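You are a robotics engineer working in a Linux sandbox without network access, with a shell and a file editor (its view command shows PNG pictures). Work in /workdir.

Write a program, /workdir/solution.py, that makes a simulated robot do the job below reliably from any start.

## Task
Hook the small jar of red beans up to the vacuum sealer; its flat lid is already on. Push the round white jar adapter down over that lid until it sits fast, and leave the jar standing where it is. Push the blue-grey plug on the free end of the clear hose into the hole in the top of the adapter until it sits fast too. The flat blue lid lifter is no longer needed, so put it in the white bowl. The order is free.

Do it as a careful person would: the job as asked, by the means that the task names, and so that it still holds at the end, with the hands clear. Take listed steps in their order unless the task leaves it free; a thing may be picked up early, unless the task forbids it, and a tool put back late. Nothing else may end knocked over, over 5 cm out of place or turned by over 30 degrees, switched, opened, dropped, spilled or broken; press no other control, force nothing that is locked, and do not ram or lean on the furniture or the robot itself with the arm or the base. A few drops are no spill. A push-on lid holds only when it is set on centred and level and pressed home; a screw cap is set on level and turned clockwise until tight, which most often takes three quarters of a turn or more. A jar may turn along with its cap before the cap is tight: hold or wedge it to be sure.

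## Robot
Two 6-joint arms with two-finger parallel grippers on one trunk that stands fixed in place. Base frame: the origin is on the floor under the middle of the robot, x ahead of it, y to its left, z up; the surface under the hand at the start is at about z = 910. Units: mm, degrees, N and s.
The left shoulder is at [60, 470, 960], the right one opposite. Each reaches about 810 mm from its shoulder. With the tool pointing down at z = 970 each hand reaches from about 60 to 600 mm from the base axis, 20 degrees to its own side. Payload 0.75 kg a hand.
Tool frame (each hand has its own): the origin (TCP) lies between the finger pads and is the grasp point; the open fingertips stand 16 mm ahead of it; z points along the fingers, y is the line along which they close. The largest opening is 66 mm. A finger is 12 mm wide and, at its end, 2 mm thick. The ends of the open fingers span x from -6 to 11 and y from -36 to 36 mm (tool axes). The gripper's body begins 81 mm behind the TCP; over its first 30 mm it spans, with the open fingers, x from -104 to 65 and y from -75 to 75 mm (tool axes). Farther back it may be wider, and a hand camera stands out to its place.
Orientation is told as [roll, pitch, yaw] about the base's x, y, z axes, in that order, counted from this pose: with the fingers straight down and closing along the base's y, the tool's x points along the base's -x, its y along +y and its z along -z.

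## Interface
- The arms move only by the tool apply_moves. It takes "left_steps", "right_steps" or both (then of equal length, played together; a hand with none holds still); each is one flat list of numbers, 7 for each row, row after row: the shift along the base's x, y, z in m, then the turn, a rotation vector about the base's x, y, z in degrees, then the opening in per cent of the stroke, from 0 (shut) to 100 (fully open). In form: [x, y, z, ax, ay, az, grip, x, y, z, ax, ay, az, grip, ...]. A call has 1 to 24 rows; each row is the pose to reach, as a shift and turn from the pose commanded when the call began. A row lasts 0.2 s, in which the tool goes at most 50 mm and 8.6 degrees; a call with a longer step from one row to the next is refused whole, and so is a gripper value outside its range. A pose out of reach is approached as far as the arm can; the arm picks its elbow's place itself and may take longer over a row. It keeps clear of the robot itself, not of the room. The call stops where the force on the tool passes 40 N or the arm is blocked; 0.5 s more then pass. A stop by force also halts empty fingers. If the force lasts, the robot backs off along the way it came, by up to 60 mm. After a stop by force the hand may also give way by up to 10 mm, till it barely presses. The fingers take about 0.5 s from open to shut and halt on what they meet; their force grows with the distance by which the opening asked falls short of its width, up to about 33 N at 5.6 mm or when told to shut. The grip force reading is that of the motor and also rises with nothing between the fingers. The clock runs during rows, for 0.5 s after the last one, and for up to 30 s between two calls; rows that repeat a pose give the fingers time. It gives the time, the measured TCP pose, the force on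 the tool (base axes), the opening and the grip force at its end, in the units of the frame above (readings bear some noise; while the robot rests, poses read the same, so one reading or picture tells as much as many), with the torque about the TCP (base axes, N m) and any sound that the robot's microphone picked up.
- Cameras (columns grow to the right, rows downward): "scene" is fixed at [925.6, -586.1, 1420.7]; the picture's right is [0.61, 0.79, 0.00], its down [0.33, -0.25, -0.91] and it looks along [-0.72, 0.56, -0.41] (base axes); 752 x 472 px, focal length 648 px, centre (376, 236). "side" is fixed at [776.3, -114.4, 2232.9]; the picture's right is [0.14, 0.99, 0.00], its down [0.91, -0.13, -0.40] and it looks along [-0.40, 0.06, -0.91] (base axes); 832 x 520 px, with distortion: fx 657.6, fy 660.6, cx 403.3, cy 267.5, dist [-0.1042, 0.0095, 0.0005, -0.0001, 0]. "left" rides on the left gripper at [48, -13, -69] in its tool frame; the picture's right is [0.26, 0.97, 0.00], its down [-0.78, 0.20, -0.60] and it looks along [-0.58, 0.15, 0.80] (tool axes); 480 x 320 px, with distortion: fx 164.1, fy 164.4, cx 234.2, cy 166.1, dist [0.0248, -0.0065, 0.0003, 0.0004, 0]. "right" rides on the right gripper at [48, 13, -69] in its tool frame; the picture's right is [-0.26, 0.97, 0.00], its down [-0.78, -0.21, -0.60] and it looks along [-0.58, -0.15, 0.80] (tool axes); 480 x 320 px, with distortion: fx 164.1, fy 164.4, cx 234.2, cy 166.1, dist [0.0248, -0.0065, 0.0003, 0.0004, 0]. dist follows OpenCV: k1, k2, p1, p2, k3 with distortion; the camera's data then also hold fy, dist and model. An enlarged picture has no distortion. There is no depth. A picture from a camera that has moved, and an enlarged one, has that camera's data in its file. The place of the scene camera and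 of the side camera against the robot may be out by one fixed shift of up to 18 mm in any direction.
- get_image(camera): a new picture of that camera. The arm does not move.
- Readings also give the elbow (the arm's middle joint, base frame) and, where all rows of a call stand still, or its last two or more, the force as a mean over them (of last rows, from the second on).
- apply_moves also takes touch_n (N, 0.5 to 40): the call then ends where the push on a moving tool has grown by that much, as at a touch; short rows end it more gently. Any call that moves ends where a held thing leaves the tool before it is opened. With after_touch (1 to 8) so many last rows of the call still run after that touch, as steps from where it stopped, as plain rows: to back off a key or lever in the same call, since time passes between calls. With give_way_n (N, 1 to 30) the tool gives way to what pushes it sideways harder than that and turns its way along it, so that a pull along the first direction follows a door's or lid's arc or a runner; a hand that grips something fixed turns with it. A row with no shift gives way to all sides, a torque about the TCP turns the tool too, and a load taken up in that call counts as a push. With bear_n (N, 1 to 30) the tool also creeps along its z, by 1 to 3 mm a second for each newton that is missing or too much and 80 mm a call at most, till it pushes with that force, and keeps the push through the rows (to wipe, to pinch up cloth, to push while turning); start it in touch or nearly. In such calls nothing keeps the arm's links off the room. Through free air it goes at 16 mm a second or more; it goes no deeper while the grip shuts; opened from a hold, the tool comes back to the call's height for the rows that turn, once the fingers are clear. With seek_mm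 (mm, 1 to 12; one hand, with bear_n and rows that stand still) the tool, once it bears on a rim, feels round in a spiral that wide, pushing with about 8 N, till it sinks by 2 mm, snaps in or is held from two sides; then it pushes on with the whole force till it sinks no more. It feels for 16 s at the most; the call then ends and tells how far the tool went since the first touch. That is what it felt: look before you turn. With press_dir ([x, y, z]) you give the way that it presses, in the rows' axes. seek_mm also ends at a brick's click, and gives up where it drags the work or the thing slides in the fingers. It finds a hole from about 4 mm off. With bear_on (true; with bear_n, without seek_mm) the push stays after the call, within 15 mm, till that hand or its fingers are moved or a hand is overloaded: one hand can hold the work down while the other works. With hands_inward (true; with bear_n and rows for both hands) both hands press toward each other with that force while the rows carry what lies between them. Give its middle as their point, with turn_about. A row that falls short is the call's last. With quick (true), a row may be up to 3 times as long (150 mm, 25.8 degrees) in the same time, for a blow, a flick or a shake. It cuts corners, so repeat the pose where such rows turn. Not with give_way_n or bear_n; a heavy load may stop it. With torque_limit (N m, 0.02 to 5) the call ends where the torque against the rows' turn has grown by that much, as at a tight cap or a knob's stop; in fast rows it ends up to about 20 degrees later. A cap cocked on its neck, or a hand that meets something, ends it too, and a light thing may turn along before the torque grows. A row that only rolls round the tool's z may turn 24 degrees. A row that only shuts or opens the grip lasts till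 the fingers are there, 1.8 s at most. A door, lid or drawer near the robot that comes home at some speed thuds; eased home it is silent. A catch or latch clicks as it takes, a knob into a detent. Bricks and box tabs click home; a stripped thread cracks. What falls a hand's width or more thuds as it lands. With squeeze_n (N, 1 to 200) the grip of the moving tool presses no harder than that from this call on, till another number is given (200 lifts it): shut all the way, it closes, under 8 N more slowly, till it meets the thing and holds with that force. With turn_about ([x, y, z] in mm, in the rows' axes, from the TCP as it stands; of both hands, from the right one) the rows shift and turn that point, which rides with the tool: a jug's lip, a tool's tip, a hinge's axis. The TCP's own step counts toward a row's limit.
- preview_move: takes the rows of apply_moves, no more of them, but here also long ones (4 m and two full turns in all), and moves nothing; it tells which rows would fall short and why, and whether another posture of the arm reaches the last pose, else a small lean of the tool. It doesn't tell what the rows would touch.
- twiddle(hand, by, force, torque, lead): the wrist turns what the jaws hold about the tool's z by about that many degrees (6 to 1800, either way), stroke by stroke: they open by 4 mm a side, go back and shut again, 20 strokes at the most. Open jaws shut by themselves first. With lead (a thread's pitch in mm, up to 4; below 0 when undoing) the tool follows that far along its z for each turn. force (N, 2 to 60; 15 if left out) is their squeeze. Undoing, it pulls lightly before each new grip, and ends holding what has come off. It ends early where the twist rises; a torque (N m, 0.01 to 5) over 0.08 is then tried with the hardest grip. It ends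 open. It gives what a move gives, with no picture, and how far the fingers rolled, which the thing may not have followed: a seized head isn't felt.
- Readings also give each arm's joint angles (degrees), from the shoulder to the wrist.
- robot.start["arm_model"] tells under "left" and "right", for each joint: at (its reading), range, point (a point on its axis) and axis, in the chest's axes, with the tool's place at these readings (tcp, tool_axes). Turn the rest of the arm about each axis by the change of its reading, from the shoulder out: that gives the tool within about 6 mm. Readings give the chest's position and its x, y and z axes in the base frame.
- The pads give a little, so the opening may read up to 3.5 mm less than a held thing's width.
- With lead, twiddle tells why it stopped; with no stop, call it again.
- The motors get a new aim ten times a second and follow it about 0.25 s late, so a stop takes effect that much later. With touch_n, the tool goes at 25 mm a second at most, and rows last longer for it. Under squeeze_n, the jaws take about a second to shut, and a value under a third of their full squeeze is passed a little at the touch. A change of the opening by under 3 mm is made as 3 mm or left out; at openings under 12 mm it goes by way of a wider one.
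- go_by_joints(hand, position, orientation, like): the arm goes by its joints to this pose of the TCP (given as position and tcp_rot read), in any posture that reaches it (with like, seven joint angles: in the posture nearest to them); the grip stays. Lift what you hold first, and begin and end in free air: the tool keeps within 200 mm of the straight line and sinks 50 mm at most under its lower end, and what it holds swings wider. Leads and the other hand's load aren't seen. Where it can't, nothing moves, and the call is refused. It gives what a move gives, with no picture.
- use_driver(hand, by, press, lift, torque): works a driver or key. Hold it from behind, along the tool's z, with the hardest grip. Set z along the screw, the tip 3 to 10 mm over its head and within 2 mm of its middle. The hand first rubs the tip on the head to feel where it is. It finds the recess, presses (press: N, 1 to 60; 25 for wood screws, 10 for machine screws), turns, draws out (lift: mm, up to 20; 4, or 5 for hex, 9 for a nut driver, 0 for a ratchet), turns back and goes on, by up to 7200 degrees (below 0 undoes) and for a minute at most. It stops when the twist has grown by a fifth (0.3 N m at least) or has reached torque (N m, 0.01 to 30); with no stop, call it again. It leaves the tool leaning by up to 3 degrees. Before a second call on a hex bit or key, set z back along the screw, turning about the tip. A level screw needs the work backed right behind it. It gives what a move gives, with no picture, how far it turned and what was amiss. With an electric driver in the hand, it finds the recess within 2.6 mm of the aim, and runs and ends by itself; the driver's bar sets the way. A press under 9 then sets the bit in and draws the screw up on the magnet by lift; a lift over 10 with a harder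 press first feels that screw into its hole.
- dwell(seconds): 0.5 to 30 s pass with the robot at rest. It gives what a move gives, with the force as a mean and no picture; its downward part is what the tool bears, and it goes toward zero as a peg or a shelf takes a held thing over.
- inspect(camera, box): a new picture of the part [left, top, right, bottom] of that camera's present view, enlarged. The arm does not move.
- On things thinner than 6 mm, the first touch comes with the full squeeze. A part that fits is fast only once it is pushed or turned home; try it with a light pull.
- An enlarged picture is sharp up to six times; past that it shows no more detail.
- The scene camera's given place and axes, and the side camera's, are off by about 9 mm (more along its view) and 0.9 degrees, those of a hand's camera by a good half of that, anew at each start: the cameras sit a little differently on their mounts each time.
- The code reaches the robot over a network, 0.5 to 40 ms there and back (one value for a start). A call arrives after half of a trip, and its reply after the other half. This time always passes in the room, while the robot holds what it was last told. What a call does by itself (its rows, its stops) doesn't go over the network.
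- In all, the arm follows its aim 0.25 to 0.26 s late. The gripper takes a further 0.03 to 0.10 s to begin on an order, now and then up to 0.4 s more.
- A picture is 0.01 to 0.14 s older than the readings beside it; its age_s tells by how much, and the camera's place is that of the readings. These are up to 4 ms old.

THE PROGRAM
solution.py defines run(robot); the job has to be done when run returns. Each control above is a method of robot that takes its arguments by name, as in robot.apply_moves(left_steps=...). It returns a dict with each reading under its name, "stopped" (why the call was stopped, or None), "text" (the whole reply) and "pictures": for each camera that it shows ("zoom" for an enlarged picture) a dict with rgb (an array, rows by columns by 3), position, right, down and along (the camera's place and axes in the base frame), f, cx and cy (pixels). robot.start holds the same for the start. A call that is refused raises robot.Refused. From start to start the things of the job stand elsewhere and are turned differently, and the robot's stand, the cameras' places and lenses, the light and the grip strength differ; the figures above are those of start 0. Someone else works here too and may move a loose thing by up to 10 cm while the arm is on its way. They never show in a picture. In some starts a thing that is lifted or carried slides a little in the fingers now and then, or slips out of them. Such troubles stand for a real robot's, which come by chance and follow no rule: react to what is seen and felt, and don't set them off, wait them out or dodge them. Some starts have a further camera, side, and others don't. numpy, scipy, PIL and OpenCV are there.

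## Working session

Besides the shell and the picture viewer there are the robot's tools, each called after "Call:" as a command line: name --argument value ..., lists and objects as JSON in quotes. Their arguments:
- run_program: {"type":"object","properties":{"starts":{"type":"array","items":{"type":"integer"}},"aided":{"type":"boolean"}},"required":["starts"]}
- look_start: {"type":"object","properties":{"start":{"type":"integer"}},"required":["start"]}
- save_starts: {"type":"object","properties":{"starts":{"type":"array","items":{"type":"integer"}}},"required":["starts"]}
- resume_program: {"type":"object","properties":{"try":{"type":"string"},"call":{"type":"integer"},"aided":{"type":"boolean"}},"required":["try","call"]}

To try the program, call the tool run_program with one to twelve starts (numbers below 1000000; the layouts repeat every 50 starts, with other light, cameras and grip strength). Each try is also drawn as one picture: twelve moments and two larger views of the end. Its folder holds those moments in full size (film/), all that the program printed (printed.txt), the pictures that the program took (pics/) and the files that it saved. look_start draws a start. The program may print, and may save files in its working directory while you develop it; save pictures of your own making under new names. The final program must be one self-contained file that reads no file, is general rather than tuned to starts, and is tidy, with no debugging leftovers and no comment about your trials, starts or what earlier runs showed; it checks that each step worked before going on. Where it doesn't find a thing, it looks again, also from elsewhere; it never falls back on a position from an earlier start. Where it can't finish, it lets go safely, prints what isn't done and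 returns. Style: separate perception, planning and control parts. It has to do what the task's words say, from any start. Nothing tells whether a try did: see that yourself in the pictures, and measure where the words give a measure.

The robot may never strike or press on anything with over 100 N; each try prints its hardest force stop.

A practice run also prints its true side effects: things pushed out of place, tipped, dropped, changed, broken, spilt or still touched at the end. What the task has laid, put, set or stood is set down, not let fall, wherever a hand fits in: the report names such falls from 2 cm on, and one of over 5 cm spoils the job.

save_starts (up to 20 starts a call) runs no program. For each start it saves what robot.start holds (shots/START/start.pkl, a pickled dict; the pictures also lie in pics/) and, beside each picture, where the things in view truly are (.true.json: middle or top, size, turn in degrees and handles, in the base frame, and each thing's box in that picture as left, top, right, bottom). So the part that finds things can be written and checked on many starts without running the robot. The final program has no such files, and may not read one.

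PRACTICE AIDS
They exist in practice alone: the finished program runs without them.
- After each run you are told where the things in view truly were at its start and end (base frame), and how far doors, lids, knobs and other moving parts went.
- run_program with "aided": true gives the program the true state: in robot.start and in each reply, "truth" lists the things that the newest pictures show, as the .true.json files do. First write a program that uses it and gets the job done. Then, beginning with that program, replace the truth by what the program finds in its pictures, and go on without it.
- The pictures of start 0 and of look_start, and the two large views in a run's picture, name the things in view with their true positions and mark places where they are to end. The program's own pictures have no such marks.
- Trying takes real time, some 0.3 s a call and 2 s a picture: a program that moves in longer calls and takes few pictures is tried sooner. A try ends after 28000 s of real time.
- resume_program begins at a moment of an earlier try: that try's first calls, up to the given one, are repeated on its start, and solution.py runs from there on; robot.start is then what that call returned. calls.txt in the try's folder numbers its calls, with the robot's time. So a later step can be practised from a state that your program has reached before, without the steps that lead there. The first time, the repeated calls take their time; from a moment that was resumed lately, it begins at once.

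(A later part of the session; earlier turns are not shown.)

```bash
cd /workdir && cat src/z_dev.py; cat tools/gf.py | head -50
```

```text
# ---- development tail
import pickle, time, traceback
np.set_printoptions(precision=1, suppress=True, linewidth=220)
NAMES = {CAPPED_JAR: 'jar sealer adapter', JAR: 'sealed bean jar', ADAPTER: 'jar sealer adapter', BOWL: 'used dish', LIFTER: 'lid lifter', PLUG: 'grey hose plug'}
class Dev:
    n = 0; shown = {}; truth = {}; log = []; fits = []; st = {}; t = 0; lines = []
class Proxy:
    def __init__(s, robot):
        s._r = robot; s.start = robot.start; s.Refused = robot.Refused; s._take(robot.start)
    def _take(s, r):
        for t in r.get('truth', []):
            if 'centre' in t: Dev.truth[t['name']] = t
        Dev.st.update({k: v for k, v in r.items() if k.startswith(('left_', 'right_'))}); Dev.t = r.get('time_s', Dev.t)
    def __getattr__(s, name):
        def call(**kw):
            r = getattr(s._r, name)(**kw); Dev.n += 1; s._take(r)
            Dev.log.append(dict(n=Dev.n, name=name, tag='', kw=kw, r=r, st=dict(Dev.st), truth=dict(Dev.truth)))
            for l in r['text'].split('\n'):
                if l.startswith(('heard', 'stopped')): dbg('>>', l[:200])
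            return r
        return call
def dbg(*a): Dev.lines.append(' '.join(str(x) for x in ('%3d %4.0fs' % (Dev.n, Dev.t), *a)))
def keep_fit(cam, view, name, model, fit):
    Dev.fits.append(dict(n=Dev.n, cam=cam.name, kind=name, pose=(fit.pose.p, fit.pose.R), support=fit.support, seen=fit.seen,
                         view=(view.pose.p, view.pose.R), hidden=np.packbits(view.hidden), opening=Dev.st.get(cam.name + '_opening')))
def true_centre(kind):
    t = Dev.truth.get(NAMES[kind]); return None if t is None else np.array(t['centre']) + [0, 0, 62 * (kind is JAR)]
def truth_line():
    out = []
    for k in (JAR, ADAPTER, PLUG, LIFTER, BOWL):
        if NAMES[k] in Dev.truth:
            s = '%s%s t%s' % (k.name[:2], np.array(Dev.truth[NAMES[k]]['centre']).astype(int), Dev.truth[NAMES[k]].get('tilt'))
            if Dev.shown.get(k) != s: out.append(s); Dev.shown[k] = s
    return ' '.join(out)
def dbg_pose(tag, kind, pose, fit=None):
    c = true_centre(kind)
    dbg(tag, kind.name, pose.at(kind.middle), 'err', None if c is None else pose.at(kind.middle) - c,
        ('head %.0f pitch %.0f roll %.0f' % (heading_of(pose.axis), 90 - angle_between(pose.axis, UP), heading_of(lying(heading_of(pose.axis)).T @ pose.R[:, 0])) if kind.long else 'tilt %.1f' % angle_between(pose.axis, UP)),
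        '' if fit is None else 'sup %.2f seen %.2f' % (fit.support, fit.seen))
def dbg_report(w, r):
    f = [x for x in Dev.fits[-2:] if x['cam'] == w.camera.name]
    dbg('      ', w.camera.name, None if r is None else '%s ax %s sd %s over %s' % (r.pose.p, np.degrees(r.pose.axis[:2]), np.sqrt(np.diag(r.spread))[:3], w.overshoot), ' '.join('%s %.2f/%.2f' % (x['kind'][:7], x['support'], x['seen']) for x in f))
def dbg_gap(g, gap):
    a, b = true_centre(g.seat.kind), true_centre(g.seat.base)
    dbg('   GAP', gap.p, 'ax', np.degrees(gap.axis[:2]), 'true', None if a is None or b is None else a - b - gap.R @ g.seat.kind.middle + g.seat.base.middle - g.seat.frame.p,
        'tilt', Dev.truth.get(NAMES[g.seat.kind], {}).get('tilt'), 'F', Dev.st['left_ft_force'], 'op', Dev.st['left_opening'])
def dbg_hold(arm, fit):
    g = GRIPS[arm.load].point; h = fit and arm.pose.inverse() * fit.pose
    dbg('hold', arm.load.name, arm.hold.at(g), fit and 'moved %s turned %s sup %.2f seen %.2f' % (h.at(g) - arm.hold.at(g), turn_vector(h.R @ arm.hold.R.T), fit.support, fit.seen))
def dbg_look(job, tag):
    if Dev.truth: job.link.call('get_image', camera='side' if 'side' in job.cameras else 'scene'); dbg(tag, truth_line())
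_run = run
def run(robot):
    t0 = time.process_time()
    try: _run(Proxy(robot))
    except Exception: Dev.lines.append(traceback.format_exc()); print(traceback.format_exc()[-600:])
    finally:
        dbg('END cpu %.0f' % (time.process_time() - t0)); print(Dev.lines[-1])
        open('dbg.txt', 'w').write('\n'.join(Dev.lines) + '\n'); pickle.dump(Dev.log, open('log.pkl', 'wb')); pickle.dump(Dev.fits, open('fits.pkl', 'wb'))
# gf.py RUN cols calls... : fits drawn on their pictures
exec(open('/workdir/tools/dev.py').read())
K={k.name:k for k in (JAR,ADAPTER,BOWL,LIFTER,PLUG,CAPPED_JAR)}
def fits(run): return pickle.load(open(glob.glob(f'/workdir/runs/{run}*/fits.pkl')[0],'rb'))
def view_of(run,f):
    v=View.of(entry(run,f['n'])['r']['pictures']['zoom']); v.pose=Pose(*f['view'])
    v.hidden=np.unpackbits(f['hidden'])[:v.hidden.size].reshape(v.hidden.shape); return v
def model_of(f): return K[f['kind']].model if f['kind'] in K else fingers(f['opening'])
def tile(run,n,W):
    F=[f for f in fits(run) if f['n']==n]
    if not F:
        p=list(entry(run,n)["r"]["pictures"].values())[0]; v=View.of(p); return draw(v,[],W/v.size[0],'%s %d'%(run,n))
    v=view_of(run,F[-1]); sc=W/v.size[0]; im=draw(v,[],sc,'%s %d %s '%(run[-3:],n,F[0]['cam'])+' '.join('%s %.2f/%.2f'%(f['kind'][:4],f['support'],f['seen']) for f in F),gain=1.15)
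    for f,col in zip(F[::-1],((0,0,255),(255,80,0),(255,0,255),(0,255,255))):
        w=view_of(run,f); o=Outline(w,model_of(f),Pose(*f['pose']),spacing=7/sc)
        for p,s in zip(o.pixels,w.shows(o.pixels)):
            q=(p+.5)*sc-.5
            if abs(q).max()<5000: cv2.circle(im,(int(q[0]*16),int(q[1]*16)),13,col if s else (0,200,0),-1,cv2.LINE_AA,4)
    return im
if __name__=='__main__':
    run=sys.argv[1]; cols=int(sys.argv[2]); W=min(1760//cols,750); ims=[]
    for a in sys.argv[3:]:
        if ':' in a: run,a=a.split(':')
        if '-' in a:
            lo,hi=map(int,a.split('-')); ns=[e['n'] for e in log(run) if lo<=e['n']<=hi and e['r'].get('pictures')]
        else: ns=[int(a)] if entry(run,int(a))['r'].get('pictures') else []
        ims+=[tile(run,n,W) for n in ns]
    sheet(ims,cols)
```

```bash
cd /workdir && rm -f view/m.png && python tools/gf.py 023_start24 3 188 192 196 205 207 209 212 213 214
```

```text
(no output)
```

View /workdir/view/m.png

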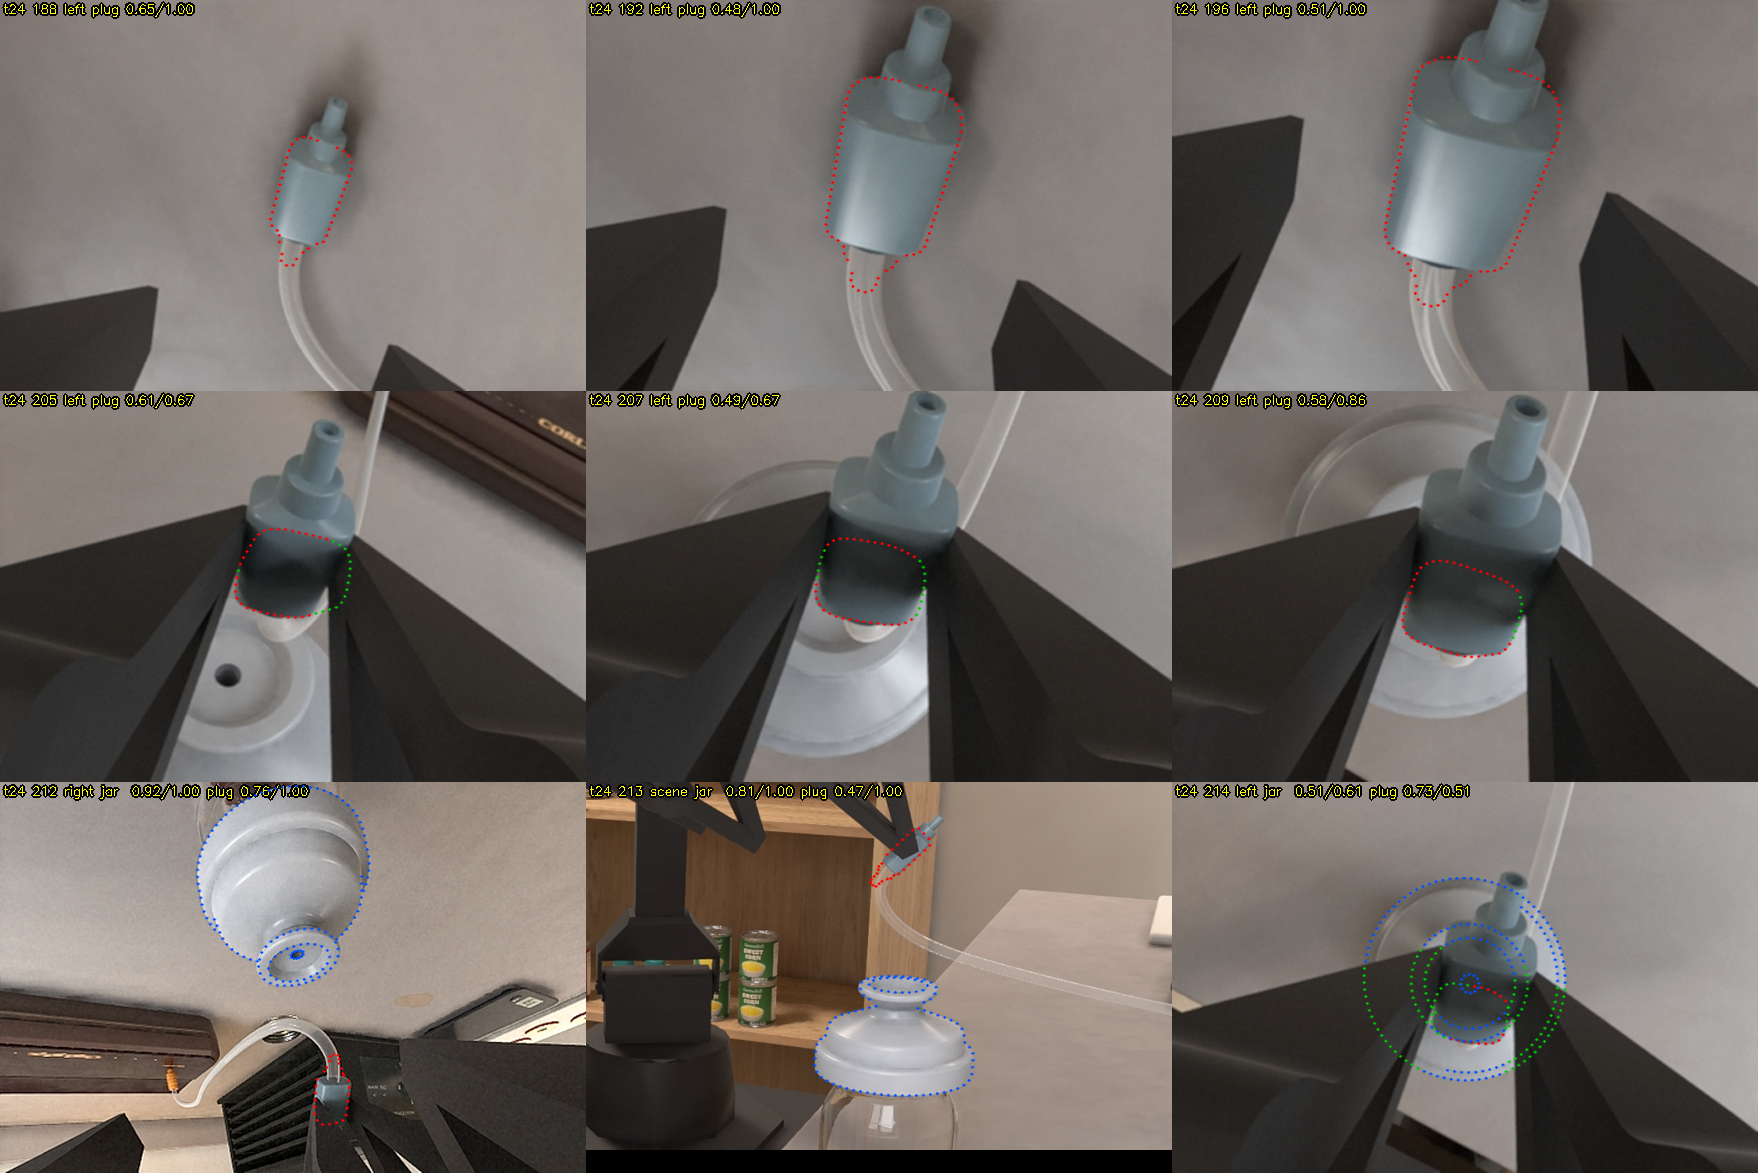

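```bash
cd /workdir && cat src/p0_geom.py src/p1_fit.py
```

```text
import collections
import itertools

import cv2
import numpy as np
from scipy.linalg import block_diag
from scipy.spatial.transform import Rotation

UP = np.array([0.0, 0.0, 1.0])
TABLE = 910.0
SHOULDERS = {"left": np.array([60.0, 470.0, 960.0]), "right": np.array([60.0, -470.0, 960.0])}


class Trouble(Exception):
    """A step did not work out; the message tells how."""


# ---------------------------------------------------------------- geometry

def unit(v):
    v = np.asarray(v, float)
    return v / max(np.linalg.norm(v), 1e-12)


def turn(vector):
    """Rotation matrix of a rotation vector in degrees."""
    return Rotation.from_rotvec(np.asarray(vector, float), degrees=True).as_matrix()


def about_z(angle):
    c, s = np.cos(np.radians(angle)), np.sin(np.radians(angle))
    return np.array([[c, -s, 0], [s, c, 0], [0, 0, 1]])


def about_y(angle):
    c, s = np.cos(np.radians(angle)), np.sin(np.radians(angle))
    return np.array([[c, 0, s], [0, 1, 0], [-s, 0, c]])


def turn_vector(matrix):
    return Rotation.from_matrix(matrix).as_rotvec(degrees=True)


def turn_between(a, b):
    """Smallest rotation that takes direction a to direction b."""
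    return turn(unit(np.cross(a, b)) * angle_between(a, b))


def angle_between(a, b):
    return np.degrees(np.arctan2(np.linalg.norm(np.cross(a, b)), np.dot(a, b)))


def level(heading):
    """Horizontal unit vector with this heading in degrees."""
    return np.array([np.cos(np.radians(heading)), np.sin(np.radians(heading)), 0.0])


def heading_of(v):
    return np.degrees(np.arctan2(v[1], v[0]))


def flat(v):
    return np.array([v[0], v[1], 0.0])


def norm(v):
    return float(np.linalg.norm(v))


class Pose:
    """A rigid placement: origin p and axes R."""

    def __init__(self, p=(0, 0, 0), R=None):
        self.p = np.array(p, float)
        self.R = np.eye(3) if R is None else np.array(R, float)

    def __mul__(self, other):
        return Pose(self.at(other.p), self.R @ other.R)

    def at(self, points):
        return np.asarray(points, float) @ self.R.T + self.p

    def inverse(self):
        return Pose(-self.R.T @ self.p, self.R.T)

    def moved(self, shift, rotation=None):
        return Pose(self.p + shift, self.R if rotation is None else turn(rotation) @ self.R)

    @property
    def axis(self):
        return self.R[:, 2]


def lying(heading):
    """Axes of a long thing flat on the table: x up, z along this heading."""
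    return np.column_stack([UP, np.cross(level(heading), UP), level(heading)])


# ------------------------------------------------- perception: contour fitting

class View:
    """An undistorted picture with its camera."""

    def __init__(self, rgb, f, centre, pose):
        self.rgb, self.f, self.centre, self.pose = rgb, f, np.array(centre, float), pose
        self.size = np.array(rgb.shape[1::-1])
        self.hidden = np.zeros(rgb.shape[:2], np.uint8)
        self.light = np.log(rgb.astype(np.float32) + 12)
        self._edge_maps = {}

    @classmethod
    def of(cls, picture):
        axes = np.column_stack([picture["right"], picture["down"], picture["along"]])
        return cls(picture["rgb"], picture["f"], (picture["cx"], picture["cy"]),
                   Pose(picture["position"], Rotation.from_matrix(axes).as_matrix()))

    def copy(self):
        view = View(self.rgb, self.f, self.centre, self.pose)
        view.hidden = self.hidden.copy()
        return view

    def shrunk(self, factor):
        if factor > 0.9:
            return self
        small = cv2.resize(self.rgb, None, fx=factor, fy=factor, interpolation=cv2.INTER_AREA)
        view = View(small, self.f * factor, (self.centre + 0.5) * factor - 0.5, self.pose)
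        view.hidden = cv2.resize(self.hidden, small.shape[1::-1], interpolation=cv2.INTER_NEAREST)
        return view

    def project(self, points):
        local = (np.asarray(points, float) - self.pose.p) @ self.pose.R
        return self.centre + self.f * local[..., :2] / np.maximum(local[..., 2:], 1.0)

    def depth(self, points):
        return (np.asarray(points, float) - self.pose.p) @ self.pose.axis

    def ray(self, pixel):
        return unit(self.pose.R @ np.append((np.asarray(pixel) - self.centre) / self.f, 1))

    def on_plane(self, pixel, height):
        ray = self.ray(pixel)
        return self.pose.p + ray * (height - self.pose.p[2]) / min(ray[2], -1e-3)

    def shows(self, pixels):
        """Which pixels lie in the picture and are not covered."""
        inside = np.all((pixels > 2) & (pixels < self.size - 3), axis=-1)
        at = np.clip(pixels, 0, self.size - 1).astype(int)
        return inside & (self.hidden[at[..., 1], at[..., 0]] == 0)

    def cover(self, points, margin=3):
        """Marks the convex solid with these corners as hiding what lies behind it."""
        points = points[self.depth(points) > 3]
        if len(points) > 2:
            hull = cv2.convexHull(np.clip(self.project(points), -2e4, 2e4).astype(np.int32))
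            cv2.fillConvexPoly(self.hidden, hull, 1)
            cv2.polylines(self.hidden, [hull], True, 1, 2 * margin)

    def sample(self, image, pixels):
        pixels = pixels.astype(np.float32)
        return cv2.remap(image, pixels[..., 0], pixels[..., 1], cv2.INTER_LINEAR,
                         borderMode=cv2.BORDER_REPLICATE)

    def edge_maps(self, cue, blur):
        """Edge evidence for 16 directions of the outward normal, widened to about blur pixels."""
        if (cue, blur) not in self._edge_maps:
            smooth = cv2.GaussianBlur(self.light, (0, 0), 0.6 + 0.25 * blur)
            gy, gx = np.gradient(smooth, axis=(0, 1))
            maps = []
            for k in range(16):
                c, s = np.float32(np.cos(k * np.pi / 8)), np.float32(np.sin(k * np.pi / 8))
                found = edge_evidence(c * gx + s * gy, c * gy - s * gx, cue)
                found = cv2.dilate(found, np.ones((blur | 1, blur | 1), np.uint8))
                found -= 0.8 * cv2.blur(found, (6 * blur + 7,) * 2)
                found[self.hidden > 0] = 0.08
                maps.append(np.pad(found[1:-1, 1:-1], 1, constant_values=0.08))
            self._edge_maps[cue, blur] = np.array(maps)
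        return self._edge_maps[cue, blur]


def redness(light):
    return light[..., 0] - light[..., 1] - np.abs(light[..., 1] - light[..., 2])


def blueness(light):
    return (light[..., 1] + light[..., 2]) / 2 - light[..., 0]


def edge_strength(slope, cue):
    """How well a colour slope (outward, per pixel) suits a thing with this look."""
    if cue == "dark":
        return slope.mean(-1)
    if cue in ("blue", "on blue"):
        return (3.0 if cue == "blue" else -3.0) * (slope[..., 0] - slope[..., 2]) + 0.15 * np.abs(slope.mean(-1))
    return np.sqrt(np.mean(slope ** 2, axis=-1))


def edge_evidence(across, along, cue):
    """0 to 1: a clear edge that runs in the expected direction."""
    strength = edge_strength(across, cue) - 1.5 * np.abs(edge_strength(along, cue))
    strength = np.maximum(strength - 0.002, 0)
    return strength / (strength + 0.012)


class Part:
    """A convex piece of a thing, or a mark on it. Its outline counts where keep(points, camera) holds.

    Of blue pieces only their common silhouette counts."""

    def __init__(self, corners, cue="any", keep=None, mark=False, weight=1.0):
        self.corners = np.asarray(corners, float)
        self.cue, self.keep, self.mark, self.weight = cue, keep, mark, weight
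        self.height = self.corners[:, 2].mean()


def lathe(profile, count=72):
    """Corners of the solid of revolution through these (radius, height) pairs."""
    return loft([(r, r, z) for r, z in profile], count)


def loft(sections, count=32, squareness=2.0):
    """Corners of a solid along z through these (half x, half y, z) superellipses."""
    angles = np.linspace(0, 2 * np.pi, count, endpoint=False)
    ring = np.column_stack([np.cos(angles), np.sin(angles)])
    ring /= np.linalg.norm(ring, squareness, axis=1, keepdims=True)
    return np.concatenate([np.column_stack([ring * [x, y], np.full(count, z)]) for x, y, z in sections])


def box(xs, ys, zs):
    return np.array([[x, y, z] for x in xs for y in ys for z in zs], float)


class Outline:
    """Points on the visible contours of a model (parts stacked along its z) in one view."""

    def __init__(self, view, model, pose, spacing=4.0):
        eye = pose.inverse().at(view.pose.p)
        hulls, pieces = [], []
        for part in model:
            corners = pose.at(part.corners)
            pixels = view.project(corners)
            order = cv2.convexHull(pixels.astype(np.float32), returnPoints=False)[:, 0]
            hulls.append(pixels[order])
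            if len(order) < 3 or view.depth(corners).min() < 5:
                pieces.append((np.zeros((0, 3)), np.zeros((0, 2))))
            else:
                pieces.append(self._walk(part.corners[order], pixels[order], view.depth(corners[order]), spacing))
        points, normals, cues, weights, owners = [], [], [], [], []
        for index, (part, (local, normal)) in enumerate(zip(model, pieces)):
            pixels = view.project(pose.at(local))
            seen = np.ones(len(local), bool) if part.keep is None else part.keep(local, eye)
            for other, hull in zip(model, hulls):
                in_front = (other.height - part.height) * (eye[2] - part.height) > 0
                if (in_front and not (part.mark or other.mark)) or (part.cue == "blue" and other is not part):
                    seen &= ~self._inside(hull, pixels)
            points.append(local[seen])
            normals.append(normal[seen])
            cues += [part.cue] * seen.sum()
            weights += [part.weight] * seen.sum()
            owners += [index] * seen.sum()
        self.points = pose.at(np.concatenate(points))
        self.normals, self.cues = np.concatenate(normals), np.array(cues)
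        self.weights, self.owners = np.array(weights), np.array(owners)
        self.pixels = view.project(self.points)

    @staticmethod
    def _walk(corners, pixels, depths, spacing):
        sides = np.roll(pixels, -1, 0) - pixels
        lengths = np.linalg.norm(sides, axis=1) + 1e-9
        ends = np.cumsum(lengths)
        count = int(np.clip(ends[-1] / spacing, 12, 400))
        steps = (np.arange(count) + 0.5) * ends[-1] / count
        side = np.searchsorted(ends, steps)
        share = 1 - (ends[side] - steps) / lengths[side]
        after = (side + 1) % len(corners)
        share = (share / depths[after] / (share / depths[after] + (1 - share) / depths[side]))[:, None]
        normals = sides[side, ::-1] * [1, -1] / lengths[side, None]
        return corners[side] * (1 - share) + corners[after] * share, normals

    @staticmethod
    def _inside(hull, pixels):
        sides = np.roll(hull, -1, 0) - hull
        normals = sides[:, ::-1] * [1, -1] / (np.linalg.norm(sides, axis=1)[:, None] + 1e-9)
        return np.all(pixels @ normals.T - np.sum(hull * normals, axis=1) < 1.0, axis=1)


def rate_shifts(view, model, pose, shifts, blur):
    """Edge evidence for the model at each of these shifts from its pose."""
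    outline = Outline(view, model, pose)
    if len(outline.points) < 8:
        return np.zeros(len(shifts))
    pick = np.unique(np.linspace(0, len(outline.points) - 1, 140).astype(int))
    bins = np.round(np.arctan2(outline.normals[pick, 1], outline.normals[pick, 0]) * 8 / np.pi).astype(int) % 16
    pixels = np.clip(np.round(view.project(outline.points[pick] + shifts[:, None])), 0, view.size - 1).astype(int)
    total = np.zeros(len(shifts))
    for cue in set(outline.cues[pick]):
        of = outline.cues[pick] == cue
        total += view.edge_maps(cue, blur)[bins[of], pixels[:, of, 1], pixels[:, of, 0]] @ outline.weights[pick][of]
    return total / outline.weights[pick].sum()


def edge_profiles(view, outline, reach):
    """Edge evidence and strength along each contour point's normal, every half pixel."""
    offsets = np.arange(-reach - 0.5, reach + 0.6, 0.5)
    smooth = cv2.GaussianBlur(view.light, (0, 0), 0.8)
    centres = outline.pixels[:, None] + offsets[None, :, None] * outline.normals[:, None]
    tangents = outline.normals[:, None, ::-1] * [1, -1]
    strips = [view.sample(smooth, centres + k * tangents) for k in (-1.5, 0, 1.5)]
    mean = sum(strips) / 3
    across, along = mean[:, 2:] - mean[:, :-2], (strips[2] - strips[0])[:, 1:-1] / 3
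    evidence, strength = np.zeros(across.shape[:2]), np.zeros(across.shape[:2])
    for cue in set(outline.cues):
        of = outline.cues == cue
        evidence[of] = edge_evidence(across[of], along[of], cue)
        strength[of] = edge_strength(across[of] * np.exp(mean[of, 1:-1].mean(-1, keepdims=True) / 1.5), cue)
    return offsets[1:-1], evidence * view.shows(centres[:, 1:-1]), strength


class Fit:
    """A fitted pose, the share of its outline that lies on edges and the share that is in view."""

    def __init__(self, pose, support=0.0, seen=0.0, spread=None):
        self.pose, self.support, self.seen, self.spread = pose, support, seen, spread


def refine(view, model, pose, prior, sigmas, reach=6.0):
    """Pulls the model onto the nearby edges; sigmas (mm in base axes, degrees in its own) tie it to the prior."""
    axes = block_diag(np.eye(3), prior.R)
    stiffness = axes @ np.diag(1 / np.square(sigmas)) @ axes.T
    fit = Fit(pose)
    for tolerance in np.array([0.6, 0.45, 0.3, 0.2, 0.12, 0.1]) * reach + 0.3:
        outline = Outline(view, model, pose)
        seen = view.shows(outline.pixels)
        if seen.sum() < 12:
            return Fit(pose)
        offsets, evidence, strength = edge_profiles(view, outline, int(2.5 * tolerance) + 2)
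        left, middle, right = strength[:, :-2], strength[:, 1:-1], strength[:, 2:]
        peaks = evidence[:, 1:-1] * ((middle >= left) & (middle > right)) * seen[:, None]
        places = offsets[1:-1] + 0.25 * np.clip((right - left) / np.maximum(2 * middle - left - right, 1e-9), -1, 1)
        arms = outline.points - pose.p
        nudges = [np.broadcast_to(e, arms.shape) for e in np.eye(3)] + [np.radians(np.cross(e, arms)) for e in np.eye(3)]
        slopes = np.column_stack([np.sum((view.project(outline.points + 0.01 * n) - outline.pixels) * outline.normals, 1)
                                  for n in nudges]) / 0.01
        drift = np.concatenate([pose.p - prior.p, turn_vector(pose.R @ prior.R.T)])
        step, rows = np.zeros(6), np.arange(len(arms))
        for _ in range(5):
            likeness = peaks * np.exp(-0.5 * ((places - (slopes @ step)[:, None]) / tolerance) ** 2)
            best = likeness.argmax(1)
            weights = likeness[rows, best] * outline.weights * 0.3 / tolerance ** 2
            information = slopes.T @ (slopes * weights[:, None]) + stiffness
            step = np.linalg.solve(information, slopes.T @ (weights * places[rows, best]) - stiffness @ drift)
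        pose = pose.moved(step[:3], step[3:])
        support = np.minimum(likeness[rows, best] / 0.5, 1) @ outline.weights / outline.weights[seen].sum()
        fit = Fit(pose, support, seen.mean(), np.linalg.inv(information))
    return fit


def blue_spill(view, model, pose):
    """The share of a blue thing's outline beyond which the picture goes on just as blue."""
    outline = Outline(view, model, pose)
    step = outline.normals * max(1.5 * view.f / view.depth(pose.p), 3)
    probes = (outline.pixels + np.multiply.outer([-1, 1], step))[:, (outline.cues == "blue") & view.shows(outline.pixels + step)]
    if probes.shape[1] < 12:
        return 0.0
    inside, outside = view.sample(blueness(view.light), probes)
    return np.mean(outside > 0.7 * np.median(inside) + 0.3 * np.median(outside))


def locate(view, model, priors, sigmas, across, deep, tries=4):
    """Best fit within `across` mm sideways and `deep` mm along the line of sight of any prior pose."""
    corners = np.concatenate([part.corners for part in model])
    middle = corners.mean(0)
    sight = priors[0].at(middle) - view.pose.p
    if sight @ view.pose.axis < 10:
        return Fit(priors[0])
    extent = np.ptp(view.project(priors[0].at(corners)), axis=0).max()
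    small = view.shrunk(110 / extent)
    shrink = small.f / view.f
    pixel = (sight @ view.pose.axis) / small.f
    side = unit(np.cross(sight, view.pose.R[:, 1]))
    count = int(np.clip(across / (2 * pixel), 1, 24))
    blur = int(np.clip(1.4 * across / count / pixel, 3, 7))
    layers = int(np.clip(deep / norm(sight) * extent * shrink / 4 + 0.7, 0, 6))
    steps = np.arange(-count, count + 1) * across / count
    depths = np.arange(-layers, layers + 1) * deep / max(layers, 1)
    a, b, c = (g.reshape(-1, 1) for g in np.meshgrid(steps, steps, depths))
    shifts = a * side + b * np.cross(unit(sight), side) + c * unit(sight)
    rated = np.array([rate_shifts(small, model, prior, shifts, blur) for prior in priors])
    fits = []
    for _ in range(tries):
        which, index = np.unravel_index(rated.argmax(), rated.shape)
        prior = priors[which]
        fit = refine(small, model, prior.moved(shifts[index]), prior, sigmas, reach=1.0 + blur)
        if shrink < 1:
            fit = refine(view, model, fit.pose, prior, sigmas, reach=max(1.3 / shrink, 3.0))
        drift = (fit.pose.at(middle) - prior.at(middle)) / sigmas[:3]
        merit = fit.support * min(fit.seen + 0.3, 1) - blue_spill(view, model, fit.pose) - 0.04 * drift @ drift
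        fits.append((merit, fit))
        near = np.hypot(a - a[index], b - b[index]) < 1.5 * blur * pixel
        rated[which, (near & (np.abs(c - c[index]) < 1.5 * deep / max(layers, 1)))[:, 0]] = -1
    return max(fits, key=lambda entry: entry[0])[1]
```

```bash
cd /workdir && cat src/p2_models.py
```

```text
# --------------------------------------------------- perception: thing models

KNOB_TOP, RECESS_FLOOR = 52.0, 46.7
HOLE = Pose([0, 0, RECESS_FLOOR])
FINGERTIP = np.array([5.5, 0.0, 16.0])


def above(height):
    return lambda points, eye: points[:, 2] > height


def below(height):
    return lambda points, eye: points[:, 2] < height


def seen_from_above(height):
    return lambda points, eye: np.full(len(points), eye[2] > height)


def seen_in_recess(points, eye):
    """Whether a point on the floor of the adapter's recess shows over the rim."""
    at_rim = points + (eye - points) * (KNOB_TOP - RECESS_FLOOR) / max(eye[2] - RECESS_FLOOR, 1e-3)
    return np.hypot(at_rim[:, 0], at_rim[:, 1]) < 15.5


def fingers(opening):
    wedge = np.concatenate([box([0.5, 10.5], [0, 2], [16]), box([-14, 17.3], [3.3, 16.7], [-20])])
    return [Part((wedge + [0, opening / 2, 0]) * [1, side, 1], "dark", above(-15)) for side in (-1, 1)]


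def finger_solids(opening):
    solid = np.concatenate([box([0.5, 10.5], [0, 2], [16]), box([-22, 20], [4, 22], [-35]),
                            box([-29, 28], [6, 26], [-55])])
    return [(solid + [0, opening / 2, 0]) * [1, side, 1] for side in (-1, 1)]


class Kind:
    """What is known of one of the job's things: its shape, how it rests and its colour."""

    def __init__(self, name, model, radius, rest, least_support, rolls=(), colour=None, blob=0.0):
        self.name, self.model, self.radius, self.rest = name, model, radius, rest
        self.least_support, self.rolls, self.long = least_support, rolls, bool(rolls)
        self.colour, self.blob = colour, blob
        self.corners = np.concatenate([part.corners for part in model])
        self.middle = (self.corners.min(0) + self.corners.max(0)) / 2

    def placed(self, middle, axes):
        """The pose with these axes in which the thing's middle is at this point."""
        return Pose(middle - axes @ self.middle, axes)

    def resting(self, point):
        """The poses in which the thing may rest on the table at this point."""
        turns = [lying(heading) @ about_z(roll) for roll in self.rolls for heading in range(0, 360, 12)]
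        return [self.grounded(self.placed(point, axes)) for axes in turns or [np.eye(3)]]

    def grounded(self, pose, floor=TABLE):
        """The pose raised or lowered until the thing rests on a floor at this height."""
        bottom = pose.at(self.corners)[:, 2].min() if self.long else pose.at(self.middle)[2] - self.rest
        return pose.moved((floor - bottom) * UP)

    def strayed(self, pose, other):
        """Whether the thing lies quite differently in these two poses."""
        return norm(pose.at(self.middle) - other.at(self.middle)) > 32 or angle_between(pose.axis, other.axis) > 20

    def around(self, pose, angle):
        """The pose and, for a long thing, those turned from it by up to this angle, on any of its sides."""
        if not (self.long and angle):
            return [pose]
        return [self.placed(pose.at(self.middle), about_z(heading) @ pose.R @ about_z(roll))
                for roll in self.rolls for heading in sorted(range(-angle, angle + 1, 12), key=abs)]


ADAPTER = Kind("adapter", [
    Part(lathe([(44.3, 0), (45, 1.2), (45, 12.2), (44.5, 13.7)])),
    Part(lathe([(40.8, 14), (38.5, 25.5), (37.3, 27.1), (12, 37.5)]), keep=above(15.5)),
    Part(lathe([(12.9, 42), (20.4, 47), (21.5, 50), (21.2, 51.8)]), keep=above(43)),
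    Part(lathe([(16.5, KNOB_TOP)]), keep=seen_from_above(60), mark=True, weight=0.5),
    Part(lathe([(3.5, RECESS_FLOOR)], 36), "dark", seen_in_recess, mark=True, weight=3.0),
], radius=45, rest=26, least_support=0.4)

JAR = Kind("jar", [
    Part(lathe([(33.4, -2.7), (33.4, -1), (32.4, 0)])),
    Part(lathe([(28.9, 0)]), mark=True, weight=0.3),
], radius=41, rest=123, least_support=0.5, colour=redness, blob=18)

CAPPED_JAR = Kind("jar with the adapter", ADAPTER.model, radius=45, rest=134, least_support=0.45,
                  colour=redness, blob=18)

BOWL = Kind("bowl", [
    Part(lathe([(34.4, 0), (34.4, 6)])),
    Part(lathe([(38.4, 8), (51.2, 18), (61.7, 30), (69.3, 44), (73.4, 58), (74.5, 67), (74, 68)]), keep=above(9)),
    Part(lathe([(73, 68)]), mark=True, weight=0.5),
], radius=75, rest=34, least_support=0.5)

LIFTER = Kind("lid lifter", [
    Part(loft([(4, 10.3, -59), (5.5, 11.8, -56.5), (5.5, 11.6, 33), (4, 10.5, 35)], squareness=4.7) + [5.5, 0, 0], "blue"),
    Part(box([0, 3.2], [-16, 16], [34.2, 56]), "blue"),
    Part(box([0, 16], [-16, 16], [55.4, 59]), "blue", lambda points, eye: (points[:, 0] < 14) | (np.abs(points[:, 1]) > 13)),
    Part(box([16, 17.2], [-12, 12], [49, 58]), "on blue", lambda points, eye: np.full(len(points), eye[0] > 40), mark=True),
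], radius=61, rest=8, least_support=0.55, rolls=(0, 90, 180, 270), colour=blueness, blob=20)

PLUG = Kind("plug", [
    Part(lathe([(2.3, 0), (2.7, 8.1)], 24), "blue", below(7)),
    Part(lathe([(4.8, 8.1), (4.8, 13)], 24), "blue", below(12)),
    Part(np.concatenate([lathe([(4.8, 13)], 16),
                         loft([(6.1, 8.5, 14.9), (6.1, 8.5, 37.3), (5, 7.4, 39)], squareness=3.7)]),
         "blue", lambda points, eye: np.hypot(points[:, 0], points[:, 1]) > 5.2),
], radius=22, rest=6, least_support=0.45, rolls=(0, 90), colour=blueness, blob=7)


# ---------------------------------------------- perception: where to look closer

WORK_AREA = np.array([[210.0, -460.0], [680.0, 480.0]])
CELL = 4.0


def likely_places(view, kind, area, count=3):
    """Points of the table within area ([low, high] corners) where the view suggests this thing."""
    xs, ys = (np.arange(low, high, CELL) for low, high in area.T)
    height = TABLE + (min(kind.rest, 22) if kind.colour else kind.rest)
    grid = np.stack(np.meshgrid(xs, ys, [height], indexing="ij"), -1)[:, :, 0]
    seen = view.shows(view.project(grid)) & (view.depth(grid) > 30)
    if not seen.any():
        return []
    score = (colour_score if kind.colour else outline_score)(view, kind, grid, seen)
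    score[~seen] = 0
    places = []
    while len(places) < count and score.max() > 0.05:
        places.append(grid[np.unravel_index(score.argmax(), score.shape)])
        score[np.linalg.norm(grid - places[-1], axis=-1) < max(kind.radius, 35)] = 0
    return places


def colour_score(view, kind, grid, seen):
    """How much more of the thing's colour a patch of its size has than every side of it."""
    colour = view.sample(kind.colour(view.light), view.project(grid))
    colour[~seen] = np.median(colour[seen])
    patch = cv2.GaussianBlur(colour, (0, 0), 0.7 * kind.blob / CELL)
    step = (1.5 * kind.radius + 5) / CELL
    around = [cv2.warpAffine(patch, np.array([[1, 0, step * np.cos(a)], [0, 1, step * np.sin(a)]]),
                             patch.shape[::-1], borderMode=cv2.BORDER_REFLECT)
              for a in np.arange(12) * np.pi / 6]
    return patch - np.sort(around, axis=0)[-1 if kind is PLUG else -3]


def outline_score(view, kind, grid, seen):
    """Edge evidence for the thing's outline at every point, worked out tile by tile."""
    score = np.zeros(grid.shape[:2])
    tile = int(np.clip(np.median(view.depth(grid[seen])) / 8 / CELL, 12, 40))
    for i in range(0, grid.shape[0], tile):
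        for j in range(0, grid.shape[1], tile):
            part = np.s_[i:i + tile, j:j + tile]
            if seen[part].any():
                points = grid[part][seen[part]]
                pose = kind.resting(points.mean(0))[0]
                rated = [rate_shifts(view, kind.model, pose, points - points.mean(0) + rise * UP, 3)
                         for rise in (-20, 0, 20)]
                score[part][seen[part]] = np.max(rated, axis=0)
    return score


def lifter_shows_in(view, bowl):
    """Whether a fair share of the inside of the bowl at this pose is strongly blue."""
    disc = np.concatenate([lathe([(radius, 35)], radius) for radius in range(6, 55, 6)])
    pixels = view.project(bowl.at(disc))[None]
    blue = view.sample(blueness(view.light), pixels)[view.shows(pixels)]
    dbg('blue share', np.percentile(blue, [25, 50, 80, 90, 95]).round(2).tolist() if len(blue) else None)  #dbg
    return len(blue) > 100 and np.percentile(blue, 92) - np.percentile(blue, 25) > 0.4
```

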